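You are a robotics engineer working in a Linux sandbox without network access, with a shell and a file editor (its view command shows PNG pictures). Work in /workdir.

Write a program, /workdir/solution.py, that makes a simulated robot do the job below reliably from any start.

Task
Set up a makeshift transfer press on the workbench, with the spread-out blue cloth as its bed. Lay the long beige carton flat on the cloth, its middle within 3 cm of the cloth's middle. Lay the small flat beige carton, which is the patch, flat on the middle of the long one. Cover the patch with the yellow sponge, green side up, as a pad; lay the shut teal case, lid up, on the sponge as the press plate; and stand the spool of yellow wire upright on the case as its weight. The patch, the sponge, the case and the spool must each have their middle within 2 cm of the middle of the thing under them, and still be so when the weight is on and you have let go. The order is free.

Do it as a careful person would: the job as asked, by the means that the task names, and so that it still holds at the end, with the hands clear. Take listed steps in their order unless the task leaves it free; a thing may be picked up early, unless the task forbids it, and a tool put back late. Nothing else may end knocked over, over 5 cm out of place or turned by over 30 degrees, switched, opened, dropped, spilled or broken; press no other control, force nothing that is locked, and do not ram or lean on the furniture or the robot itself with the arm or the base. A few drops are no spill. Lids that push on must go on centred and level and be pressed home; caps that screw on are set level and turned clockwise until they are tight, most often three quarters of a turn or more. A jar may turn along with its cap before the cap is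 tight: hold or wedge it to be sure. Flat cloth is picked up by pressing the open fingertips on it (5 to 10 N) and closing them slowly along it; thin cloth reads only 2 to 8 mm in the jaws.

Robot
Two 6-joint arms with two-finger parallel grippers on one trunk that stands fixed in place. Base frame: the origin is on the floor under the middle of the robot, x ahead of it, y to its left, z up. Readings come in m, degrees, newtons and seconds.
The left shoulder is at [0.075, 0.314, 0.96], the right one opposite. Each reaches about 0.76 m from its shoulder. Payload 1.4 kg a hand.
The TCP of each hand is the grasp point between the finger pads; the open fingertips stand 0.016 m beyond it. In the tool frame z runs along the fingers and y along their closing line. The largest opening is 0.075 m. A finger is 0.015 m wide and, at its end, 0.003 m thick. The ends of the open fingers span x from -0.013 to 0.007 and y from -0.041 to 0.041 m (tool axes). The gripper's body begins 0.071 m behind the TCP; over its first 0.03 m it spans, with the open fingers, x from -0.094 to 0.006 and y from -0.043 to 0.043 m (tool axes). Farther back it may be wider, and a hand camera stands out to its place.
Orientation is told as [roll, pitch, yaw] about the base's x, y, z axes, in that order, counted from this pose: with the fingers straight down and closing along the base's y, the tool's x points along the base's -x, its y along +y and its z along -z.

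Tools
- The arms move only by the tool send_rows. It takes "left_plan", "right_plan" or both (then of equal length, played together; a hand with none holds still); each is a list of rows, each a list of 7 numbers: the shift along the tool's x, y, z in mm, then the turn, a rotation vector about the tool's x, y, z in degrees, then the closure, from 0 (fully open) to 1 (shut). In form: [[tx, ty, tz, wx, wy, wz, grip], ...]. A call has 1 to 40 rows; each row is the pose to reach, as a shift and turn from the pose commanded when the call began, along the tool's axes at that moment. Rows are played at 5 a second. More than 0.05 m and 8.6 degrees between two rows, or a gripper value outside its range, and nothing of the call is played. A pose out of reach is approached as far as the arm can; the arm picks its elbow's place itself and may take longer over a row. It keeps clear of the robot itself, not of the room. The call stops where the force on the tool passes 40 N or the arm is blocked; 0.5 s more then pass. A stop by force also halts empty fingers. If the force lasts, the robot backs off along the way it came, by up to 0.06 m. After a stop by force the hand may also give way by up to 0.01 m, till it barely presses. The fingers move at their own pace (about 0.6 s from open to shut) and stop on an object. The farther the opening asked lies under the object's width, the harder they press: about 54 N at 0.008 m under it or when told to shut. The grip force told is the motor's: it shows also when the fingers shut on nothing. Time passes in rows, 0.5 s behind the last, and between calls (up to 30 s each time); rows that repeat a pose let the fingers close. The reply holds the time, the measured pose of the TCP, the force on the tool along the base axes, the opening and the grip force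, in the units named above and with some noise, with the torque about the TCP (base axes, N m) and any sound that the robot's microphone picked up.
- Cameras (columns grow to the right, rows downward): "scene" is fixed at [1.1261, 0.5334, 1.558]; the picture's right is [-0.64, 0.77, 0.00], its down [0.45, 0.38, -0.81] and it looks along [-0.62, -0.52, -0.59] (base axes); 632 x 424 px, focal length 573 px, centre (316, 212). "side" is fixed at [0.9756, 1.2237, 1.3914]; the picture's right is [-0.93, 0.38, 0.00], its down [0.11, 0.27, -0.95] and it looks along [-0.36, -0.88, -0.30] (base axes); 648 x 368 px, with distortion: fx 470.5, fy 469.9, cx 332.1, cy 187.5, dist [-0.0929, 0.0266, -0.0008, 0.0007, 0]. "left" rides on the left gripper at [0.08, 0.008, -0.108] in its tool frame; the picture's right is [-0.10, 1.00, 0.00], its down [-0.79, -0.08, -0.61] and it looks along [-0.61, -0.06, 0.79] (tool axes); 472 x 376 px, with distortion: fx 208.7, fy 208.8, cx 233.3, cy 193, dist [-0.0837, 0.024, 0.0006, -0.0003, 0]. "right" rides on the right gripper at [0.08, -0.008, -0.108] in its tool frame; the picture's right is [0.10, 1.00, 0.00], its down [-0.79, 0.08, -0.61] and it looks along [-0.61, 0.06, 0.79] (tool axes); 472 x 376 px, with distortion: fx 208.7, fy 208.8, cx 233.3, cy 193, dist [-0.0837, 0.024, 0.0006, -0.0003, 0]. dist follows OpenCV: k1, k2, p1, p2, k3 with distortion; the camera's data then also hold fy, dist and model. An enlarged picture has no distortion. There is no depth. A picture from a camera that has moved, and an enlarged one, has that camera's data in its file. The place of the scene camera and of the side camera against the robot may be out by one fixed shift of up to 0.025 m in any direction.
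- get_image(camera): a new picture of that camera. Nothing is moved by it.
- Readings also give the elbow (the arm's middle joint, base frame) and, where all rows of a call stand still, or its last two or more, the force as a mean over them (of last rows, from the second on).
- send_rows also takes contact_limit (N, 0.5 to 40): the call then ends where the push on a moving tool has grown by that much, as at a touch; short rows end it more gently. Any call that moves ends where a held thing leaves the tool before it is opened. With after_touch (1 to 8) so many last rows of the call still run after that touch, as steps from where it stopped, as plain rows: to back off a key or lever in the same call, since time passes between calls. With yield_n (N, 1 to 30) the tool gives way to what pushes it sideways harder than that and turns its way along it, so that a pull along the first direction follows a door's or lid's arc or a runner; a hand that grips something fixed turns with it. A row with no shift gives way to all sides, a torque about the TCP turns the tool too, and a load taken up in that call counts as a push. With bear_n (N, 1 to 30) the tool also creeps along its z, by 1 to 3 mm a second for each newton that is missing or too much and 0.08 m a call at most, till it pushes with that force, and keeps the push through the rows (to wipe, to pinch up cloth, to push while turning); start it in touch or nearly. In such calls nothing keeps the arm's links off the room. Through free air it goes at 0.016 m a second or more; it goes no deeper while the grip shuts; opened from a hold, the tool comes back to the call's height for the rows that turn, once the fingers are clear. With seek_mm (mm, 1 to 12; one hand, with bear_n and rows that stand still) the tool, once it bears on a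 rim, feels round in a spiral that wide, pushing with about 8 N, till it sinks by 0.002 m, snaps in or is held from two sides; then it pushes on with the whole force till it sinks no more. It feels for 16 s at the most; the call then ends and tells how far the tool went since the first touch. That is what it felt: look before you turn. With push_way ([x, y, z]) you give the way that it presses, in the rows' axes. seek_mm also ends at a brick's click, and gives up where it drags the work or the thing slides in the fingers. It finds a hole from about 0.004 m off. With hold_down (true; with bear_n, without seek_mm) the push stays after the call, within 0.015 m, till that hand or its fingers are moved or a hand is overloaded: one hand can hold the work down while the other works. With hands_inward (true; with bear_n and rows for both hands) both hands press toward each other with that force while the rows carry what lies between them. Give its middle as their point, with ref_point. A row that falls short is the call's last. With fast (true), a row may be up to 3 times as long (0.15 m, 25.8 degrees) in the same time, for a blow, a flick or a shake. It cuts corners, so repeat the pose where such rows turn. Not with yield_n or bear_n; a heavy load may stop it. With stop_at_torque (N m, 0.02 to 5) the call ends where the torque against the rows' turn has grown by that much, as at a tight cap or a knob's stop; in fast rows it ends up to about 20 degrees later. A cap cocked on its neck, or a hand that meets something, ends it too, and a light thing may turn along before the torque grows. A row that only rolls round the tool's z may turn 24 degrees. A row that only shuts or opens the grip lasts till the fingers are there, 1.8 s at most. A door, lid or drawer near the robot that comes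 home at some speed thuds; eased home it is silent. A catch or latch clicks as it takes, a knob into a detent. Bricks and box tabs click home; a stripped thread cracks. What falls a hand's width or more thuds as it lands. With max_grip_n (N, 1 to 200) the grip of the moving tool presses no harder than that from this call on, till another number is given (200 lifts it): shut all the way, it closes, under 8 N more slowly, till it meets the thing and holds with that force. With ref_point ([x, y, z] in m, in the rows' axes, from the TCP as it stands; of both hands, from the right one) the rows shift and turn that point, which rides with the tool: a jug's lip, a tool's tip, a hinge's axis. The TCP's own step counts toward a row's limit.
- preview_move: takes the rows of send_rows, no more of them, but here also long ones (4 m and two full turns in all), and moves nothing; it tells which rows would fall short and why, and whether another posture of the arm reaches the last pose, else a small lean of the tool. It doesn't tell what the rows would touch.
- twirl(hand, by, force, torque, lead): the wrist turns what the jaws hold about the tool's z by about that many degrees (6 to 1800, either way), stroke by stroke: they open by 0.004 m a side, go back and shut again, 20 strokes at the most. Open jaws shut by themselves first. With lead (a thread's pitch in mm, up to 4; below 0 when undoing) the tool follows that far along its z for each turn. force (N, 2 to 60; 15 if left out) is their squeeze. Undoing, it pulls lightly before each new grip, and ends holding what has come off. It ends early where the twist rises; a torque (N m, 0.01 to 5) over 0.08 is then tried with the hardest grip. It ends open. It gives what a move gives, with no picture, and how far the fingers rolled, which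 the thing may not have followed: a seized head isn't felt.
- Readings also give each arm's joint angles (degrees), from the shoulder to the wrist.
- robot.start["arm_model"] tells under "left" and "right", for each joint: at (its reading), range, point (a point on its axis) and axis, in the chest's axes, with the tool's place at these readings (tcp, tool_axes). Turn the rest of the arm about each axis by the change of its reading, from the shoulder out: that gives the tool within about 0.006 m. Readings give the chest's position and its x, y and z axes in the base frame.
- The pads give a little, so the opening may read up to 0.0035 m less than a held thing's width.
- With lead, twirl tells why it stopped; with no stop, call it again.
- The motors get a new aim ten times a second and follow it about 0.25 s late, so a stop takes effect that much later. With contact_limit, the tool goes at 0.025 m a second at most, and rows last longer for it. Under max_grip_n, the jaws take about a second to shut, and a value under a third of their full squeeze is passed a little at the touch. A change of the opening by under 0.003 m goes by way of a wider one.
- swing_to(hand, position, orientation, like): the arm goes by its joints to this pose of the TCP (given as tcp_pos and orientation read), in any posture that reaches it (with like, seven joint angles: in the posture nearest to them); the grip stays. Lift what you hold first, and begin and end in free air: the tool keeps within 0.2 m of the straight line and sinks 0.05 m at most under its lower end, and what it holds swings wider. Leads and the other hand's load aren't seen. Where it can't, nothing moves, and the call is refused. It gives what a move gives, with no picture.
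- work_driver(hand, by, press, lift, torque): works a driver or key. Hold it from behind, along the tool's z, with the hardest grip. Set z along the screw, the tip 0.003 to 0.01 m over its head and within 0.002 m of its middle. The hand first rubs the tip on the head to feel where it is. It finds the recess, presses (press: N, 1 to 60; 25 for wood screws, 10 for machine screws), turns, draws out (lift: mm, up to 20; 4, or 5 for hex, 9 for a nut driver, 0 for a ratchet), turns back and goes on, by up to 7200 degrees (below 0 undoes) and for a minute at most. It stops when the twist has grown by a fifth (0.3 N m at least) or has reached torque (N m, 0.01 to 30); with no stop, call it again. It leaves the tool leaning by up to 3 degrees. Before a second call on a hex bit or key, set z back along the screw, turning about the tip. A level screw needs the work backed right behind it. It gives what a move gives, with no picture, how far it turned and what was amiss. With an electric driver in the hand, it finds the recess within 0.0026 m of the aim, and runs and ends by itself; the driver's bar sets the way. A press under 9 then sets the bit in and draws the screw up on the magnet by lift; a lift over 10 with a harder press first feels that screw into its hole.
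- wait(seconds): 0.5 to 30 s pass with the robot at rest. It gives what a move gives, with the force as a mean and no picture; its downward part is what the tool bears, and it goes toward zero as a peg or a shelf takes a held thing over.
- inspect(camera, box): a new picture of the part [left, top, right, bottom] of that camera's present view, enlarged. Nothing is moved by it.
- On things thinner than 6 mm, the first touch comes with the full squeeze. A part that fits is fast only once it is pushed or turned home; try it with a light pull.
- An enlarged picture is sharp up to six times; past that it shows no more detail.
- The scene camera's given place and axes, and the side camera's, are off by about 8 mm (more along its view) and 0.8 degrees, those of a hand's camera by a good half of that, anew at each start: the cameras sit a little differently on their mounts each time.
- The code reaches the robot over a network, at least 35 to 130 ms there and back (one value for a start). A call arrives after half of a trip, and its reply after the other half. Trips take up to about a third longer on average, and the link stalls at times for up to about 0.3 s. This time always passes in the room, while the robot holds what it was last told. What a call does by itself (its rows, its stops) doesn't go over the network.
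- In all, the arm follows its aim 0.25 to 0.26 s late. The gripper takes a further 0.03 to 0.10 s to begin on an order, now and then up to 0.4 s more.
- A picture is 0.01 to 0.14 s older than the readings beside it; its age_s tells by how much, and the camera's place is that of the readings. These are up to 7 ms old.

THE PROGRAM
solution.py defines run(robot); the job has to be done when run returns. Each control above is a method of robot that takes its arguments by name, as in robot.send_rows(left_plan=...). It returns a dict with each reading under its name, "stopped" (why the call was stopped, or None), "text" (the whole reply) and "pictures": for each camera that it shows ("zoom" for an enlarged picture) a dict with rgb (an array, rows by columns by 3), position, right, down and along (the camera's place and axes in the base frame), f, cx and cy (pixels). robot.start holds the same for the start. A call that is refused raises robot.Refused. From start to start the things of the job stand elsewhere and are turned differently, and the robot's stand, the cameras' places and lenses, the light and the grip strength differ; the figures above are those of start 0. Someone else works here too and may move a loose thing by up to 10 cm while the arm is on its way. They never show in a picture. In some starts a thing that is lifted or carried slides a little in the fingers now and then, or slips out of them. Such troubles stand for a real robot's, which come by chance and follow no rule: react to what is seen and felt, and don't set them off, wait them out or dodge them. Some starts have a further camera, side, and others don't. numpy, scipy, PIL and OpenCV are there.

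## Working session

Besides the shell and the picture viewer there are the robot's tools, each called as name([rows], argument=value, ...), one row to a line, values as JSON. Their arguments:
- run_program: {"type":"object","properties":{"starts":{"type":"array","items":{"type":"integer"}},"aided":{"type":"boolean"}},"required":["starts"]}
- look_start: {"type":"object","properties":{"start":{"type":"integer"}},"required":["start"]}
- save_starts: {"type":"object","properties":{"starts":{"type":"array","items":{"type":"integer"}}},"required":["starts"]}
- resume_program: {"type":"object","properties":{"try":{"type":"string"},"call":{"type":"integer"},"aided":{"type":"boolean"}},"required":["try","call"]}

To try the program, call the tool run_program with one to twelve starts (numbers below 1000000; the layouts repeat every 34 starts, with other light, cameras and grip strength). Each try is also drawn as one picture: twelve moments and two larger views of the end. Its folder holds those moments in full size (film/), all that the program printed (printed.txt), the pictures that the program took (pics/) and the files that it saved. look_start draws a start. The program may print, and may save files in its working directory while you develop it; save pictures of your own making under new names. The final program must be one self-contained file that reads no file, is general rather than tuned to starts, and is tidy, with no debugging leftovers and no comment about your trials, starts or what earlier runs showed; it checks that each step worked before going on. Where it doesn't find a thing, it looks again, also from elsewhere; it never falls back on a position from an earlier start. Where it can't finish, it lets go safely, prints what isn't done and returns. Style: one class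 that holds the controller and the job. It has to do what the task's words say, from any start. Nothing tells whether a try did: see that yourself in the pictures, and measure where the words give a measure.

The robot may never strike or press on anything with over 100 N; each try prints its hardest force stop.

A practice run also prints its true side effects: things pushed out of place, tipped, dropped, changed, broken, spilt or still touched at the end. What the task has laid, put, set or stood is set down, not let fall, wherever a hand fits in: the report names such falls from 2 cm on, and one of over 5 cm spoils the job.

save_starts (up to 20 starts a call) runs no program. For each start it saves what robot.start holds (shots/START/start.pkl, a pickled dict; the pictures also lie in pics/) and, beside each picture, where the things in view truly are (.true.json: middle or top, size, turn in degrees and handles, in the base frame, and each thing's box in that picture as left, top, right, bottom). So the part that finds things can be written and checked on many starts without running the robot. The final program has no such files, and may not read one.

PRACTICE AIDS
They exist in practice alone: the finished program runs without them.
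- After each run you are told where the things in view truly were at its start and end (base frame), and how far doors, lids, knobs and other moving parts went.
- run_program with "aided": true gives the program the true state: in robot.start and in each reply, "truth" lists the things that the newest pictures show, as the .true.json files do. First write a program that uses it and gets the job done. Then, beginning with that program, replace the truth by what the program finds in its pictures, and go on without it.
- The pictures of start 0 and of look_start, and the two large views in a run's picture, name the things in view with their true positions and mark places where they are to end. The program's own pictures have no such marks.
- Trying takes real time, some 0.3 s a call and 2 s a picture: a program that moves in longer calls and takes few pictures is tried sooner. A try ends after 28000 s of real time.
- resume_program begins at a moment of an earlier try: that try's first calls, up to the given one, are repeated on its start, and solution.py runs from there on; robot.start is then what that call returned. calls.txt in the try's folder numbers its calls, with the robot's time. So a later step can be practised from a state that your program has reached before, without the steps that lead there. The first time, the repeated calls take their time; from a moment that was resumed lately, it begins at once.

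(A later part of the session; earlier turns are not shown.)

```bash
cd /workdir/dev; cat src/f_look.py
```

```text
    # ------------------------------------------------------------------ finding things

    def resting_height(self, spot):
        return CLOTH_TOP if self.cloth is not None and self.depth(self.cloth, spot) > 0 else BENCH

    def hand_parts(self, hand):
        """The parts of a hand that hide things from its camera, with their poses in the tool's frame."""
        return [(GRIPPER_BODY, frame()), *((FINGERS[side], frame([0, side * self.gap(hand) / 2, 0])) for side in FINGERS)]

    def screens(self, skip=(), hand=None):
        """The parts that may hide things: other things, and the hand that looks, with its load."""
        parts = [(part, place) for name, place in self.places.items() if name not in skip for part in PARTS[name]]
        if hand:
            tool = self.tool(hand)
            parts += [(part, tool @ pose) for part, pose in self.hand_parts(hand)]
            if hand in self.held and self.held[hand][0] not in skip:
                name, held = self.held[hand]
                parts += [(part, tool @ held) for part in PARTS[name]]
        return parts

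    def find_cloth(self, view):
        """Note the cloth's outline and middle, if enough of it shows."""
        mask = cv2.morphologyEx((view.likeness["blue"] > 0.5).astype(np.uint8), cv2.MORPH_OPEN, np.ones((3, 3)))
        patches = sorted(cv2.findContours(mask, cv2.RETR_EXTERNAL, cv2.CHAIN_APPROX_NONE)[0], key=cv2.contourArea)
        rims = [self.unproject(view, patch[:, 0], CLOTH_TOP)[:, :2] for patch in patches[::-1][:4] if len(patch) > 40]
        if rims:
            rim = np.vstack([rim for rim in rims if np.linalg.norm(rim.mean(0) - rims[0].mean(0)) < 0.25])
            outline = cv2.convexHull(rim.astype(np.float32))
            centre, sides, _ = cv2.minAreaRect(outline)
            if 0.28 < min(sides) and max(sides) < 0.40:
                self.cloth, self.middle = outline, np.array(centre)

    def find_wall(self, view):
        """Note the bench's longest edge that has the whole robot on its inner side: the wall stands behind it."""
        top = np.maximum(view.likeness["wood"] * ramp(view.tint[..., 2], -1.1, -0.7), view.likeness["blue"]) > 0.5
        top = cv2.morphologyEx(top.astype(np.uint8), cv2.MORPH_CLOSE, np.ones((3, 3)))
        top = cv2.morphologyEx(top, cv2.MORPH_OPEN, np.ones((7, 7)))
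        longest = 10
        for patch in sorted(cv2.findContours(top, cv2.RETR_EXTERNAL, cv2.CHAIN_APPROX_NONE)[0], key=cv2.contourArea)[-1:]:
            pixels = patch[np.all((patch > 2) & (patch < np.array(top.shape[::-1]) - 3), 2)]
            rim = self.unproject(view, pixels, BENCH) * [1, 1, 0]
            rim = rim[np.linalg.norm(rim, axis=1) < 1.3]
            self.bench = cv2.convexHull(self.unproject(view, patch[:, 0], BENCH)[:, :2].astype(np.float32))
            for outward, along, _ in np.swapaxes(turn("z", np.arange(0, 360, 0.5)), 1, 2):
                offset = np.percentile(rim @ outward, 97)
                edge = rim[abs(rim @ outward - offset) < 0.006]
                length = len(np.unique(np.round(edge @ along, 2)))
                if length > longest and max(base @ outward for base in ARM_BASE.values()) + 0.05 < offset < 0.9:
                    longest, self.wall = length, (edge, outward, along)
        if longest > 10:
            edge, outward, along = self.wall
            slope, offset = np.polyfit(edge @ along, edge @ outward, 1)
            self.wall = np.r_[outward - slope * along, offset + WALL_GAP]

    def best_match(self, view, name, pose, span, rise, screens):
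        """The pose near the given one, at any heading, in which the thing's colours match best."""
        shifts, best = lattice(span, span, rise), (-1, pose)
        for yaw in range(0, 180, {SPOOL: 180, LONG: 6}.get(name, 15)):
            turned = nudge(pose, 0, np.radians(yaw) * UP)
            scores = self.match(view, {name: turned}, shifts, screens)
            if scores.max() > best[0]:
                best = scores.max(), nudge(turned, shifts[scores.argmax()])
        return best

    def likely_places(self, view, name):
        """Poses at which the bench, seen from above, shows the thing's top, its flank, and bare ground around."""
        length, width, height = SIZE[name]
        grid = np.mgrid[0.15:1.05:0.004, -0.9:0.7:0.004, BENCH + height:1].squeeze().transpose(1, 2, 0)
        pixels = self.project(view, grid)[0]
        top, flank, wood, cloth = (self.sample(view.likeness[colour], pixels)
                                   for colour in (PARTS[name][-1].colour, PARTS[name][0].colour, "wood", "blue"))
        around = (1 - top) * (0.3 + 0.7 * np.max([flank, wood, cloth], 0))
        offsets = np.mgrid[-0.1:0.101:0.004, -0.1:0.101:0.004].transpose(1, 2, 0)
        yaws, scores = np.arange(0, 180, 10), []
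        for yaw in yaws:
            beyond = np.max(abs(offsets @ turn("z", yaw)[:2, :2]) - [length / 2, width / 2], -1)
            inside, ring = (mask / mask.sum() for mask in (beyond < -0.002, (beyond > 0.002) & (beyond < 0.016)))
            scores.append(cv2.filter2D(top, -1, inside) * cv2.filter2D(around, -1, ring)
                          * (0.4 + 0.6 * ramp(cv2.filter2D(flank, -1, ring), 0, 0.1)))
        best = np.max(scores, 0)
        peaks = np.argwhere((best == cv2.dilate(best, np.ones((15, 15)))) & (best > 0.08))
        for row, column in sorted(peaks, key=lambda peak: -best[tuple(peak)])[:4]:
            spot = grid[row, column]
            yaw = yaws[np.argmax([score[row, column] for score in scores])]
            yield frame([*spot[:2], self.resting_height(spot)], turn("z", yaw))

    def search(self, view, name, screens):
        """Look for a thing all over a picture, and on the pile if it comes next.  Gives what might be it:
        scores (0 to 1) and poses."""
        guesses = []
        for pose in self.likely_places(view, name):
            guesses += [pose, self.best_match(view, name, pose, 0.012, 0, screens)[1]]
        if self.pile and name == LAYERS[len(self.pile)]:
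            guesses.append(self.best_match(view, name, frame(self.goal_of(name)), 0.032, 0, screens)[1])
        return [self.confirm(view, name, guess, screens) for guess in guesses]

    def locate(self, view, names, hand=None):
        """Note where a picture shows these loose things.  No two of them can be at the same place."""
        screens, finds = self.screens(set(LAYERS) - set(self.pile), hand), []
        for name in names:
            options = [self.confirm(view, name, self.places[name], screens)] if name in self.places else []
            if not options or options[0][0] < 0.6:
                options += self.search(view, name, screens)
            finds += [(score, name, place) for score, place in options if score > 0.38]
        settled = {name: place for name, place in self.places.items() if name not in names and name not in self.pile}
        for _, name, place in sorted(finds, key=lambda find: -find[0]):
            apart = all(np.linalg.norm(place[:2, 3] - pose[:2, 3]) > 0.03 for pose in settled.values())
            if name not in settled and name not in self.pile and apart:
                self.places[name] = settled[name] = place
                if place[2, 3] > CLOTH_TOP + 0.008:
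                    self.pile.append(name)

    def confirm(self, view, name, pose, screens):
        """Fit a lying thing in a picture whose camera may be nearer or farther than thought.  Gives a score
        (0 to 1) and the thing's pose."""
        moved, found = self.fit(view, {name: pose}, {name: [0.04, 0.04, 0.03, 0, 0, 0.3]}, [0] * 6, UP, screens, 0.008)
        ray = moved[name][:3, 3] + SIZE[name][2] / 2 * UP - view.pose[:3, 3]
        rise = pose[2, 3] - moved[name][2, 3]
        score = found[name] * self.match(view, moved, np.zeros((1, 3)), screens)[0] * ramp(abs(rise), 0.09, 0.05)
        return score, nudge(moved[name], ray * rise / ray[2])

    def scene_view(self, around=None):
        """A picture from the scene camera: whole, or enlarged about some points."""
        if around is None:
            picture = self.robot.get_image(camera="scene")["pictures"]["scene"]
        else:
            whole = self.wholes["scene"]
            whole.pose = self.scene_pose
            picture = self.robot.inspect(camera="scene", box=self.box_about(whole, around, 12))["pictures"]["zoom"]
        view = self.view_of("scene", picture)
        view.pose = view.pose if self.scene_pose is None else self.scene_pose
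        return view

    def box_about(self, view, points, margin):
        """The part of a picture, of the picture's own shape, that holds the points."""
        size = np.array(view.rgb.shape[1::-1])
        pixels = np.clip(self.project(view, points)[0], 0, size)
        half = size * np.clip(np.max((np.ptp(pixels, axis=0) + 2 * margin) / size), 0.2, 1) / 2
        centre = np.clip((pixels.min(0) + pixels.max(0)) / 2, half, size - half)
        return [int(edge) for edge in (*(centre - half), *(centre + half))]

    def survey(self):
        """Look over the bench with the scene camera: the cloth, the pile, and the loose things."""
        view = self.scene_view()
        self.find_cloth(view)
        self.check_pile(view)
        self.locate(view, [name for name in LAYERS if name not in self.pile and self.misses[name] < 2])
        if self.scene_pose is None:
            spreads = {name: [0.05, 0.05, 0, 0, 0, 0.2] for name in self.places}
            for _ in range(2):
                self.places.update(self.fit(view, self.places, spreads, [0, 0, 0.02, 0.012, 0.012, 0],
                                            view.pose[:3, 3], reach=0.004)[0])
            self.scene_pose = view.pose
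            self.find_cloth(view)
            self.find_wall(view)

    def check_pile(self, whole):
        """Measure the pile in an enlarged scene picture.  Top layers that are not there are struck from it."""
        while self.pile:
            poses, shifts = self.as_stacked(self.pile), lattice(0.12, 0.12, 0)
            shift = shifts[self.match(whole, poses, shifts).argmax()]
            poses = {name: nudge(pose, shift) for name, pose in poses.items()}
            view = self.scene_view(np.vstack([self.corners(name, pose) for name, pose in poses.items()]))
            moved, found = self.fit(view, poses, self.pile_spreads(self.pile), [0.01, 0.01, 0, 0, 0, 0.03],
                                    poses[LONG][:3, 3])
            if found[self.pile[-1]] > 0.45:
                self.places.update({name: self.scene_pose @ np.linalg.inv(view.pose) @ moved[name] for name in moved})
                return
            del self.places[self.pile.pop()]

    @staticmethod
    def pile_spreads(names):
        """How far the layers of a pile may lie from where they are thought to be."""
        spreads = {name: [0.0015, 0.0015, 0.001, 0.015, 0.015, 0.03] for name in names}
        spreads[names[-1]] = [0.004, 0.004, 0.001, 0.03, 0.03, 0.1]
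        spreads[LONG][2:5] = 0, 0, 0
        return spreads

    def as_stacked(self, names):
        """The poses of the pile's layers if each lies level on the one under it."""
        heights = CLOTH_TOP + np.cumsum([0, *(SIZE[name][2] for name in names)])
        return {name: frame([*self.places[name][:2, 3], height], turn("z", heading(self.places[name][:3, 0])))
                for name, height in zip(names, heights)}

    def look_around(self):
        """Look for what is missing from elsewhere: with the hands' cameras, and past the moved arms."""
        for hand, veer in product(HANDS, (0, -30, 30)):
            missing = [name for name in LAYERS if name not in self.places]
            if not missing and self.cloth is not None:
                break
            self.park(*set(HANDS) - {hand})
            toward = heading(np.r_[(0.5, 0) if self.cloth is None else self.middle, 0] - ARM_BASE[hand])
            self.travel(hand, self.off_wall(hand, self.radial_pose(hand, toward + veer, 0.34, 1.06, 22), 0.06))
            self.find_cloth(self.scene_view())
            self.locate(self.hand_view(hand), missing, hand)
            self.locate(self.scene_view(), [name for name in missing
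                                            if name not in self.places and self.misses[name] < 2])

    def hand_view(self, hand, around=None, margin=0):
        """A picture from a hand's camera, whole or enlarged about some points, with the camera's true pose as
        far as it is known."""
        self.settle(hand)
        whole = self.wholes[hand]
        mount = nudge(self.mounts[hand], self.mount_errors.get(hand, 0))
        whole.pose = self.tool(hand) @ mount
        if around is None:
            picture = self.robot.get_image(camera=hand)["pictures"][hand]
        else:
            picture = self.robot.inspect(camera=hand, box=self.box_about(whole, around, margin))["pictures"]["zoom"]
        view = self.view_of(hand, picture)
        view.read, view.mount = view.pose @ np.linalg.inv(self.mounts[hand]), mount
        view.pose = self.as_true(hand, view.read) @ mount
        return view

    def calibrate(self, hand):
        """Learn how the hand's camera really sits, from where it sees the fingertips against the cloth."""
        for other in self.anchored - {hand}:
            self.errors[hand] = self.errors[other][0], np.eye(3)
        toward = np.r_[self.middle, 0] - ARM_BASE[hand]
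        for veer in (0, 10, -10, 20):
            self.travel(hand, self.radial_pose(hand, heading(toward) + veer, min(np.hypot(*toward[:2]) - 0.1, 0.46),
                                               1.0, 24))
            tips = np.array([TIP * [1, side, 1] for side in (-1, 1)])
            view = self.hand_view(hand, carry(self.tool(hand), tips), 50)
            view.pose = view.mount
            pixels = [self.fingertip(view, pixel) for pixel in self.project(view, tips)[0]]
            if all(pixel is not None for pixel in pixels):
                rays = unit(np.c_[(pixels - view.centre) / view.focal, [1, 1]]) @ view.mount[:3, :3].T
                across = [np.eye(3) - np.outer(ray, ray) for ray in rays]
                eye = np.linalg.solve(sum(across), across[0] @ tips[0] + across[1] @ tips[1])
                if np.linalg.norm(eye - view.mount[:3, 3]) < 0.02:
                    self.mount_errors[hand] = eye - view.mount[:3, 3]
                    return
        self.mount_errors[hand] = np.zeros(3)

    @staticmethod
    def fingertip(view, pixel):
        """The topmost point of the dark finger near a pixel, or None if what lies behind it is too dark."""
        half = int(0.1 * view.focal)
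        corner = np.maximum(pixel.astype(int) - half, 0)
        light = view.rgb[corner[1]:corner[1] + 2 * half, corner[0]:corner[0] + 2 * half].max(2)
        light = cv2.resize(cv2.GaussianBlur(light, (0, 0), 0.5), None, fx=3, fy=3)
        behind, finger = np.percentile(light[:half], 20), np.percentile(light[-half:], 8)
        labels = cv2.connectedComponents((light < (behind + finger) / 2).astype(np.uint8))[1]
        if behind < 1.6 * finger or not labels[-1].any():
            return None
        rows, columns = np.nonzero(labels == np.bincount(labels[-1][labels[-1] > 0]).argmax())
        if rows.min() == 0:
            return None
        return corner + np.array([columns[rows < rows.min() + 9].mean() + 0.5, rows.min()]) / 3 - 0.5

    def corners(self, name, pose):
        return carry(pose, slab(*SIZE[name][:2], [(0, 0), (SIZE[name][2], 0)]))

    def look(self, hand, names, doubt):
        """Look at a thing, or at the layers of the stack, and at what the hand holds.  `doubt` tells how far
        (m) they may be from where they are thought to be.  Tells whether they were seen."""
        around = [self.corners(name, self.places[name]) for name in names]
        if hand in self.held:
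            around.append(self.corners(self.held[hand][0], self.tool(hand) @ self.held[hand][1]))
        view = self.hand_view(hand, np.vstack(around), 15 + 1200 * doubt)
        if hand in self.held:
            self.see_held(hand, view)
        return bool(names) and self.see_lying(hand, view, names, doubt)

    def see_lying(self, hand, view, names, doubt):
        """Fit lying things in a hand's picture, and learn from them where the hand truly is.  Tells whether the
        last of them was seen."""
        start, screens = view.pose, self.screens(names, hand)
        if len(names) == 1:
            poses, spreads = {names[0]: self.places[names[0]]}, {names[0]: [0, 0, 0, 0, 0, 0.2]}
            pose = self.best_match(view, names[0], poses[names[0]], doubt, min(doubt, 0.016), screens)[1]
            shift = pose[:3, 3] - poses[names[0]][:3, 3]
            guess = shift, {names[0]: nudge(pose, -shift)}
        else:
            poses, spreads = self.as_stacked(names), self.pile_spreads(names)
            shifts = lattice(doubt, doubt, min(doubt, 0.016), step=0.003)
            guess = shifts[np.argmax(self.match(view, poses, shifts, screens) - np.linalg.norm(shifts, axis=1))], poses
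        best = None
        for shift, poses in ((np.zeros(3), poses), guess):
            view.pose = nudge(start, -shift)
            tool = view.pose @ np.linalg.inv(view.mount)
            seen_from = self.screens(names) + [(part, nudge(pose, -shift)) for part, pose in self.screens(LAYERS, hand)]
            moved, found = self.fit(view, poses, spreads, [0.01, 0.01, 0.01, 0.03, 0.03, 0.002], tool[:3, 3], seen_from)
            score = np.mean(list(found.values())) + self.match(view, moved, np.zeros((1, 3)), seen_from)[0]
            if best is None or score > best[0] + 0.05:
                best = score, view.pose, moved, found
        score, view.pose, moved, found = best
        if max(found.values()) < 0.5:
            return False
        tool = view.pose @ np.linalg.inv(view.mount)
        self.errors[hand] = tool[:3, 3] - view.read[:3, 3], view.read[:3, :3].T @ tool[:3, :3]
        self.places.update({name: moved[name] for name in names if found[name] > 0.35})
        self.anchored.add(hand)
        return found[names[-1]] > 0.35

    def see_held(self, hand, view):
        """Fit the thing in the hand, which may have slid or swung between the pads."""
        name, held = self.held[hand]
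        view, screens = SimpleNamespace(**vars(view) | {"pose": view.mount}), self.hand_parts(hand)
        shifts, angles = lattice(0.028, 0, 0.028), np.radians(np.arange(-30, 31, 6))
        swung = [nudge(held, 0, (0, angle, 0), PAD) for angle in angles]
        unlikely = 4 * np.linalg.norm(shifts, axis=1) + 0.3 * abs(angles)[:, None]
        scores = np.array([self.match(view, {name: pose}, shifts, screens) for pose in swung]) - unlikely
        angle, shift = np.unravel_index(scores.argmax(), scores.shape)
        best = 0.8
        for guess, doubt in ((held, 0), (nudge(swung[angle], shifts[shift]), 0.03 + unlikely[angle, shift])):
            moved, found = self.fit(view, {name: guess}, {name: [0.005, 0.001, 0.005, 0.015, 0.03, 0.015]}, [0] * 6,
                                    UP, screens, hinge=PAD)
            score = found[name] + self.match(view, moved, np.zeros((1, 3)), screens)[0] - doubt
            if score > best:
                best, self.held[hand] = score, (name, moved[name])
```

```bash
cd /workdir/dev; cat src/g_job.py; cat build.sh; cat ed.py; ls /workdir /workdir/dev
```

```text
    # ------------------------------------------------------------------ handling things

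    def goal_of(self, name):
        """Where the middle of the next layer's underside belongs: over the patch, which bears the load, and
        over the layer under it."""
        below = LAYERS[:LAYERS.index(name)]
        if not below:
            return np.r_[self.middle, CLOTH_TOP]
        middle = (self.places[below[:2][-1]][:2, 3] + self.places[below[-1]][:2, 3]) / 2
        return np.r_[middle, self.places[below[-1]][2, 3] + SIZE[below[-1]][2]]

    def free_spot(self, hand):
        """A place on the cloth, clear of the pile and of other things, where the hand can set its load down."""
        name, held = self.held[hand]
        radius = np.hypot(*SIZE[name][:2]) / 2
        spots = np.r_[self.middle, CLOTH_TOP] + lattice(0.18, 0.18, 0, step=0.02)
        spots = spots[self.depth(self.cloth, spots) > 0.6 * radius + 0.008]
        gaps = [self.distance(frame(spots), np.array([[0, 0, 0, radius]]), *entry) for entry in self.places.items()]
        off_middle = np.linalg.norm(spots[:, :2] - self.middle, axis=1)
        gap = np.min([np.full(len(spots), 0.05) if name == LONG else off_middle - 0.06 - radius, *gaps], 0)
        costs = 4 * ramp(gap, 0.05, 0) + 500 * np.maximum(-gap, 0) + 5 * off_middle
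        costs += [min(self.settings(hand, name, held[None], spot, self.places)[1][0], 30) for spot in spots]
        return spots[costs.argmin()]

    def approach(self, name, goal, plan):
        """Bring the hand over a thing, looking twice on the way down.  Gives the plan as it then stands."""
        hand = plan.hand
        if hand not in self.mount_errors:
            self.calibrate(hand)
        self.set_grip(hand, float(plan.sliding), 10)
        doubt = 0.028 if hand in self.anchored else 0.056
        self.travel(hand, self.off_wall(hand, self.stand_off(hand, plan.pose, 0.08), 0.8 * doubt))
        for doubt in (doubt, 0.012):
            if not self.look(hand, list(self.pile) if name in self.pile else [name], doubt):
                self.misses[name] += 1
                self.anchored.discard(hand)
                if name not in self.pile:
                    del self.places[name]
                raise Setback(f"the {name} is not where it was")
            plan = self.plan(name, goal, [hand], plan.sliding, plan.pose)
            if plan is None or plan.blockers:
                raise Setback(f"the {name} lies otherwise than thought")
            if doubt > 0.012:
                above = self.places[name][2, 3] + SIZE[name][2] + 0.03 - plan.pose[2, 3]
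                self.glide(hand, self.stand_off(hand, plan.pose, above), 0.004)
        self.misses[name] = 0
        return plan



    def pick(self, name, goal, plan):
        """Take a thing and lift it."""
        hand, pose = plan.hand, self.approach(name, goal, plan).pose
        self.glide(hand, pose, 0.0025, step=0.006)
        held = self.clamped(name, np.linalg.inv(self.tool(hand)) @ self.places[name])
        self.set_grip(hand, 1.0, GRASPS[name][4])
        width = np.linalg.norm(held[1, :2] * SIZE[name][:2])
        if not 0.72 * width < self.gap(hand) < width + 0.006:
            raise Setback(f"the fingers did not get a good hold of the {name}")
        self.held[hand] = name, held
        del self.places[name]
        if name in self.pile:
            self.pile.remove(name)
        self.rise(hand, 0.035)

    def slide(self, name, plan):
        """Press the shut fingers lightly on a thing and draw it along."""
        plan = self.approach(name, None, plan)
        self.glide(plan.hand, self.within_reach(plan.hand, nudge(plan.pose, 0.003 * UP)), 0.0025, step=0.006)
        rows = np.arange(29)
        shares, presses = np.interp(rows, (4, 24), (0, 1)), np.interp(rows, (0, 4, 24, 28), (0, 1, 1, 0))
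        self.follow(plan.hand, nudge(plan.pose, shares[:, None] * plan.stroke), SLIDING_PRESS * presses)
        self.places[name] = nudge(self.places[name], plan.stroke)
        self.rise(plan.hand, 0.05)

    def put(self, hand, stacking):
        """Set the held thing down, on the pile or else aside on the cloth, and look at how it lies."""
        name = self.held[hand][0]
        under = list(self.pile) if stacking else []
        spot = None if stacking else self.free_spot(hand)

        def over(height):
            goal = self.goal_of(name) if stacking else spot
            poses, cost = self.settings(hand, name, self.held[hand][1][None], goal, self.places)
            if stacking and np.isinf(cost[0]):
                raise Setback(f"the {name} cannot be set on the pile as it is held")
            return self.within_reach(hand, nudge(poses[0], height * UP))

        pose = over(0.035)
        if under:
            beside = pose[:3, 1] * np.sign(pose[:3, 1] @ (self.tool(hand) - pose)[:3, 3])
            pose = nudge(pose, 0.075 * beside - 0.05 * ramp(-pose[2, 2], 0.8, 0.5) * pose[:3, 2] * [1, 1, 0])
        self.travel(hand, self.within_reach(hand, pose))
        if not self.look(hand, under, 0.028 if hand in self.anchored else 0.056) and under:
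            self.anchored.discard(hand)
            raise Setback("the pile is not as it was")
        if under:
            self.travel(hand, over(0.03))
        self.glide(hand, over(0.014), 0.004, step=0.008)
        self.look(hand, under, 0.009)
        self.glide(hand, over(0.007), 0.002, step=0.004)
        self.glide(hand, over(-0.004), step=0.004)
        place = self.tool(hand) @ self.held.pop(hand)[1]
        self.places[name] = frame([*place[:2, 3], (self.goal_of(name) if stacking else spot)[2]],
                                  turn("z", heading(place[:3, 0])))
        if stacking:
            self.pile.append(name)
            self.placings[name] += 1
        self.set_grip(hand, 0.0)
        self.glide(hand, self.stand_off(hand, self.tool(hand), 0.06))
        self.look(hand, under + [name], 0.009)

    def move(self, name, stacking, waiting=()):
        """Put a thing on the pile, or aside; or first do what has to be done for that."""
        goal = self.goal_of(name) if stacking else None
        plan = self.plan(name, goal) or self.plan(name, None, sliding=True)
        if plan is None:
            raise Impasse(f"the {name} is out of reach")
        blockers = [other for other in plan.blockers if other not in waiting]
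        if blockers:
            self.move(blockers[0], False, (*waiting, name))
        elif plan.sliding:
            self.slide(name, plan)
        else:
            self.pick(name, goal, plan)
            self.put(plan.hand, stacking)

    # ------------------------------------------------------------------ the job

    def sound_layers(self):
        """How many layers of the pile, from below, lie flat and centred.  The top one is held to a closer
        measure, as long as trying again may help."""
        middle = self.middle
        for count, name in enumerate(self.pile):
            place = self.places[name]
            spare = 0.010 if name == self.pile[-1] and self.placings[name] < 3 else 0.003
            if np.linalg.norm(place[:2, 3] - middle) > (0.03 if name == LONG else 0.02) - spare or place[2, 2] < 0.99:
                return count
            middle = place[:2, 3]
        return len(self.pile)

    def advance(self):
        """Look at how things stand and do the next step.  Tells whether the press is complete."""
        for hand in HANDS:
            self.park(hand)
        self.survey()
        if self.cloth is None or len(self.places) < len(LAYERS):
            self.look_around()
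        if self.cloth is None:
            raise Impasse("the cloth was not found")
        sound = self.sound_layers()
        if sound == len(LAYERS):
            return True
        name = LAYERS[sound]
        if name not in self.places:
            raise Impasse(f"the {name} was not found")
        bed = np.array([[0, 0, 0, 0.09 if name == LONG else 0]])
        on_bed = [other for other, place in self.places.items() if other != name and other not in self.pile
                  and self.distance(frame(self.goal_of(LONG)), bed, other, place) < 0]
        if len(self.pile) > sound + 1:
            self.move(self.pile[-1], False)
        elif on_bed:
            self.move(on_bed[0], False)
        else:
            self.move(name, True)
        return False

    def free_hands(self):
        """Set down what is still held, open the fingers and lift the hands off the work."""
        for hand in HANDS:
            if hand in self.held and self.gap(hand) < 0.02:
                del self.held[hand]
            if hand in self.held:
                self.rise(hand, 0.02)
                self.put(hand, False)
            elif self.grips[hand]:
                self.set_grip(hand, 0.0)
            if self.clearance(hand, self.tool(hand)) < 0.02:
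                self.rise(hand, 0.06)

    def wake(self):
        """Tilt the hands forward, so that their cameras see the bench."""
        for hand in HANDS:
            self.take_aim(hand)
            start = self.tool(hand)[:3, 3]
            radius = np.linalg.norm(start[:2] - ARM_BASE[hand][:2])
            self.glide(hand, self.radial_pose(hand, self.homes[hand], radius, max(start[2], 1.02), 30), step=0.025)

    def work(self):
        self.wake()
        trouble = "it took too many tries"
        for _ in range(30):
            try:
                self.free_hands()
                if self.advance():
                    print("The press is set up.")
                    return
            except (Setback, self.robot.Refused) as setback:
                print(f"Looking again: {setback}")
            except Impasse as impasse:
                trouble = impasse
                break
        print(f"Not done, since {trouble}. Still to be laid: {', '.join(LAYERS[self.sound_layers():])}.")


def run(robot):
    TransferPress(robot).work()
#!/bin/bash
cd /workdir/dev; cat src/[a-g]_*.py > main.py
if [ "$1" = final ]; then cp main.py ../solution.py; else cat main.py hooks.py $1 > ../solution.py; fi
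python -m py_compile ../solution.py
def sub(f,a,b):
    f='/workdir/dev/'+f; s=open(f).read(); assert s.count(a)==1,(f,s.count(a),a); open(f,'w').write(s.replace(a,b))
def swap(f,name,new):
    """replace a method by new text"""
    import re
    f='/workdir/dev/'+f; s=open(f).read(); m=re.search(r'(    @staticmethod\n)?    def '+name+r'\(.*?(?=\n    @staticmethod|\n    def |\n    # ---|\n\ndef |\Z)',s,re.S); assert m,name
    open(f,'w').write(s[:m.start()]+new.strip('\n')+'\n'+s[m.end():])
A,B,C,D,E,F,G=['src/'+n+'.py' for n in 'a_geom b_things c_vision d_plan e_move f_look g_job'.split()]
/workdir:
__pycache__
dev
pics
runs
shots
solution.py
start0

/workdir/dev:
base.py
build.sh
col.py
col2.py
e1.py
e2.py
e3.py
e4.py
e5.py
e6.py
ed.py
hooks.py
j6.py
kp.py
lay.py
m0.png
m10.png
m20.png
m30.png
main.py
mont.py
occ.py
pnp1.py
redo.py
show.py
src
src_old1
summ.py
t1.py
t2.py
t3.py
t4.py
t5.py
t6.py
t7.py
t8.py
t9.py
tint.py
top.py
tp.py
tv.py
v.png
v2.png
vis0.py
x1.py
x2.py
x3.py
x4.py
x5.py
```

```bash
cd /workdir/dev; cat hooks.py; cat show.py; ./build.sh
```

```text
# ======================= dev hooks =======================
import pickle, copy, time, traceback
np.set_printoptions(precision=1, suppress=True, linewidth=220)
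_V = open("verbose.txt", "w"); _LOG = []; _N = [0]; _T0 = time.time()
def _v(*a): print(f"[{_N[0]}]", *a, file=_V, flush=True)
_TN = {LONG: 'test leads carton', PATCH: 'bits carton', SPONGE: 'sponge', CASE: 'teal bit case', SPOOL: 'small yellow wire spool'}
class _Spy:
    def __init__(s, robot): s._r = robot; s.start = robot.start; s.Refused = robot.Refused; s.truth = {}; s.pic = None
    def __getattr__(s, n):
        def call(**k):
            _N[0] += 1
            r = getattr(s._r, n)(**k)
            if r.get('pictures'):
                s.pic = r['pictures']
                for t in r.get('truth') or []: s.truth[t['name']] = t
            if r.get('stopped') or 'short' in r.get('text', '') or 'sound' in r.get('text', ''):
                _v('   !!', n, r.get('stopped'), [l for l in r['text'].split('\n') if not l.startswith(('left_', 'right_', 'chest'))])
            return r
        return call
def _state(p): return copy.deepcopy({k: v for k, v in p.__dict__.items() if k not in ('robot', 'wholes', 'readings')} | {'readings': {k: v for k, v in p.readings.items() if k not in ('pictures', 'truth', 'arm_model')}})
def _ps(T): return f"{T[:3,3]*1000} y{heading(T[:3,0]):.0f} t{np.degrees(np.arccos(np.clip(abs(T[2,2]),0,1))):.1f}"
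def _tr(p, n):
    t = p.robot.truth.get(_TN[n]); return '' if t is None else f"TRUE {np.array(t['centre'])*1000} y{t.get('yaw',0)+90:.0f} t{t.get('tilt')}"
def _wrap(name, after, before=None):
    f = getattr(TransferPress, name, None)
    if f is None: return
    def g(p, *a, **k):
        b = before(p, *a, **k) if before else None
        try: r = f(p, *a, **k)
        except Exception as e: _v(name, 'RAISED', repr(e)); raise
        if after: after(p, r, b, *a, **k)
        return r
    setattr(TransferPress, name, g)
def _err(p, h): return f"err {p.errors[h][0]*1000} {Rotation.from_matrix(p.errors[h][1]).as_rotvec(degrees=True)}"
_F = {}
def _fit(p, r, b, *a, **k): _F.update({n: round(float(x), 2) for n, x in r[1].items()})
_wrap('fit', _fit)
def _look(p, r, b, h, names, *a, **k):
    _LOG.append(('look', _N[0], b, (h, names, *a), p.robot.pic, copy.deepcopy(p.robot.truth), _state(p)))
    _v('look', h, r, _err(p, h), {n: _F.get(n) for n in names}); _F2 = dict(_F); _F.clear()
    for n in names:
        if n in p.places: _v('      ', n, _ps(p.places[n]), _tr(p, n))
    if h in p.held: n, T = p.held[h]; _v('       held', n, _F2.get(n), T[:3, 3] * 1000, _ps(p.tool(h) @ T), _tr(p, n))
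_wrap('look', _look, lambda p, *a, **k: _state(p))
def _survey(p, r, b, *a, **k):
    _LOG.append(('survey', _N[0], b, a, p.robot.pic, copy.deepcopy(p.robot.truth), _state(p)))
    _v('survey', None if p.middle is None else p.middle * 1000, p.robot.truth.get('microfibre cloth', {}).get('centre'), p.pile)
    for n in p.places: _v('      ', n, _ps(p.places[n]), _tr(p, n))
_wrap('survey', _survey, lambda p, *a, **k: _state(p))
def _mv(tag): return lambda p, r, b, h, goal, *a, **k: _v(tag, h, _ps(goal), 'miss', (p.tool(h) - goal)[:3, 3] * 1000, f'calls {_N[0]-b} slack {p.slack(h, goal)*1000:.0f} F', p.readings[h + '_contact_force'], 'gap', p.gap(h))
_wrap('glide', _mv('glide'), lambda *a, **k: _N[0]); _wrap('travel', _mv('travel'), lambda *a, **k: _N[0])
_wrap('set_grip', lambda p, r, b, h, *a, **k: _v('grip', h, a, p.gap(h), p.readings[h + '_grip_force']))
_wrap('calibrate', lambda p, r, b, h: (_v('calib', h, p.mount_errors[h] * 1000, p.casts), _LOG.append(('calib', _N[0], None, (h,), p.robot.pic, None, _state(p)))))
for _n in ('pick', 'put', 'slide', 'look_around', 'move'):
    _wrap(_n, None, lambda p, *a, _n=_n, **k: _v('==', _n, [x for x in a if isinstance(x, (str, bool))], 'clock', p.readings['clock'], f'real {time.time()-_T0:.0f}'))
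def run(robot):
    try: TransferPress(_Spy(robot)).work()
    except Exception: traceback.print_exc(file=_V); print(traceback.format_exc()[-400:])
    finally: pickle.dump((robot.start, _LOG), open('log.pkl', 'wb')); _v(f'real {time.time()-_T0:.0f}')
# show.py run call... : overlays as logged
from tv import *
start,log=load(sys.argv[1]); ims=[]
for kind,n,b,args,pic,truth,a in log:
    if str(n) not in sys.argv[2:]: continue
    p=revive(start,a,pic)
    if kind=='survey':
        v=p.view_of('scene',list(pic.values())[0]); v.pose=p.scene_pose if p.scene_pose is not None else v.pose; im=draw(p,v,p.places,z=1)
    else:
        h=args[0]; v=p.hand_view(h,np.zeros((1,3)),0); poses={k:p.places[k] for k in (args[1] if kind=='look' else []) if k in p.places}
        if h in p.held: poses[p.held[h][0]]=p.tool(h)@p.held[h][1]
        im=draw(p,v,poses,p.screens(LAYERS,h),z=1)
    cv2.putText(im,str(n),(4,16),0,.5,(255,255,0)); ims.append(im)
sheet(ims,min(3,len(ims)))
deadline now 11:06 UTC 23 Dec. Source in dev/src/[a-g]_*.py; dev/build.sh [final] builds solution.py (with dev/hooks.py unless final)
```

run_program(starts=[1,5,4], aided=true)

```text
start 1: the program ran to its end; ended at 279 s after 170 calls; force stops 0; side effects: none; picture: runs/017_start1/film.png
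truly, at the start (base frame, m): test leads carton middle [0.741, 0.067, 0.908], turned 90.0 degrees; microfibre cloth middle [0.474, -0.069, 0.903], its own corners [[0.654, -0.224, 0.903], [0.627, 0.099, 0.904], [0.305, 0.079, 0.903], [0.331, -0.243, 0.905]], 100% lying open; bits carton middle [0.556, 0.14, 0.906], turned -70.0 degrees; sponge middle [0.481, -0.404, 0.916]; teal bit case middle [0.445, 0.155, 0.908], turned 90.0 degrees; small yellow wire spool middle [0.73, -0.289, 0.92], turned -61.0 degrees; bit case lid middle [0.445, 0.155, 0.921], turned 90.0 degrees; right steel bench drawer middle [0.721, 0.016, 0.778], slid to 0.0 (shut 0.0, open 0.415)
truly, at the end (base frame, m): test leads carton middle [0.472, -0.069, 0.913], turned 49.0 degrees; microfibre cloth middle [0.474, -0.069, 0.903], its own corners [[0.654, -0.224, 0.903], [0.627, 0.099, 0.904], [0.305, 0.079, 0.903], [0.331, -0.243, 0.905]], 100% lying open; bits carton middle [0.473, -0.072, 0.927], turned -131.0 degrees; sponge middle [0.472, -0.069, 0.948]; teal bit case middle [0.474, -0.073, 0.972], turned 49.0 degrees; small yellow wire spool middle [0.474, -0.071, 1.01], turned -33.0 degrees; bit case lid middle [0.474, -0.073, 0.985], turned 49.0 degrees
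truly, parts that move: right steel bench drawer slides from 0 (shut) to 415 (open) mm: 0 at the start, 0 to 0 on the way, 0 at the end
The press is set up.

start 5: the program ran to its end; ended at 1126 s after 517 calls; force stops 0; side effects: test leads carton was let fall 2 cm into its place; picture: runs/017_start5/film.png
truly, at the start (base frame, m): test leads carton middle [0.83, 0.187, 0.908], turned 90.0 degrees; microfibre cloth middle [0.574, -0.069, 0.903], its own corners [[0.754, -0.224, 0.903], [0.727, 0.099, 0.904], [0.405, 0.079, 0.903], [0.431, -0.243, 0.905]], 100% lying open; bits carton middle [0.646, 0.122, 0.906], turned -90.0 degrees; sponge middle [0.559, -0.344, 0.916]; teal bit case middle [0.572, 0.155, 0.908], turned 90.0 degrees; small yellow wire spool middle [0.75, -0.33, 0.92], turned 97.0 degrees; bit case lid middle [0.572, 0.155, 0.921], turned 90.0 degrees
truly, at the end (base frame, m): test leads carton middle [0.57, -0.067, 0.913], turned 65.0 degrees; microfibre cloth middle [0.573, -0.06, 0.903], its own corners [[0.759, -0.197, 0.903], [0.712, 0.12, 0.904], [0.407, 0.08, 0.903], [0.439, -0.241, 0.905]], 99% lying open; bits carton middle [0.576, -0.069, 0.927], turned -117.0 degrees; sponge middle [0.576, -0.067, 0.949]; teal bit case middle [0.576, -0.071, 0.973], turned 54.0 degrees; small yellow wire spool middle [0.745, -0.331, 0.92], turned 94.0 degrees; bit case lid middle [0.576, -0.071, 0.986], turned 54.0 degrees; insulating tape middle [1.102, -0.161, 0.909], turned 90.0 degrees; right steel bench drawer middle [0.821, 0.016, 0.778], slid to 0.0 (shut 0.0, open 0.415)
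truly, parts that move: right steel bench drawer slides from 0 (shut) to 415 (open) mm: 0 at the start, 0 to 0 on the way, 0 at the end
Not done, since it took too many tries. Still to be laid: spool.

start 4: the program ran to its end; ended at 372 s after 209 calls; force stops 0; side effects: none; picture: runs/017_start4/film.png
truly, at the start (base frame, m): test leads carton middle [0.609, 0.317, 0.908], turned 135.0 degrees; microfibre cloth middle [0.526, -0.067, 0.903], its own corners [[0.762, -0.049, 0.903], [0.515, 0.16, 0.904], [0.301, -0.082, 0.903], [0.547, -0.291, 0.905]], 100% lying open; bits carton middle [0.443, 0.201, 0.906], turned -168.0 degrees; sponge middle [0.676, -0.315, 0.916]; teal bit case middle [0.349, 0.073, 0.908], turned 135.0 degrees; small yellow wire spool middle [0.806, -0.133, 0.92], turned 143.0 degrees; bit case lid middle [0.349, 0.073, 0.921], turned 135.0 degrees; right steel bench drawer middle [0.64, 0.167, 0.778], slid to 0.0 (shut 0.0, open 0.415); pliers middle [0.771, 0.295, 0.908], turned 165.0 degrees
truly, at the end (base frame, m): test leads carton middle [0.541, -0.079, 0.913], turned 50.0 degrees; microfibre cloth middle [0.527, -0.068, 0.903], its own corners [[0.763, -0.05, 0.903], [0.514, 0.158, 0.904], [0.304, -0.082, 0.903], [0.549, -0.292, 0.905]], 100% lying open; bits carton middle [0.541, -0.078, 0.927], turned 139.0 degrees; sponge middle [0.54, -0.076, 0.948]; teal bit case middle [0.541, -0.08, 0.972], turned 112.0 degrees; small yellow wire spool middle [0.544, -0.077, 1.01], turned 174.0 degrees; bit case lid middle [0.542, -0.079, 0.985], turned 112.0 degrees
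truly, parts that move: right steel bench drawer slides from 0 (shut) to 415 (open) mm: 0 at the start, 0 to 0 on the way, 0 at the end; parts scale tare button slides from 0 (shut) to 2 (open) mm: -0 at the start, -0 to -0 on the way, -0 at the end
Looking again: the fingers did not get a good hold of the patch
Looking again: the patch is not where it was
Looking again: stopped in row 14 (right hand): the held thing left the tool; the commanded pose is now the measured one
The press is set up.
```

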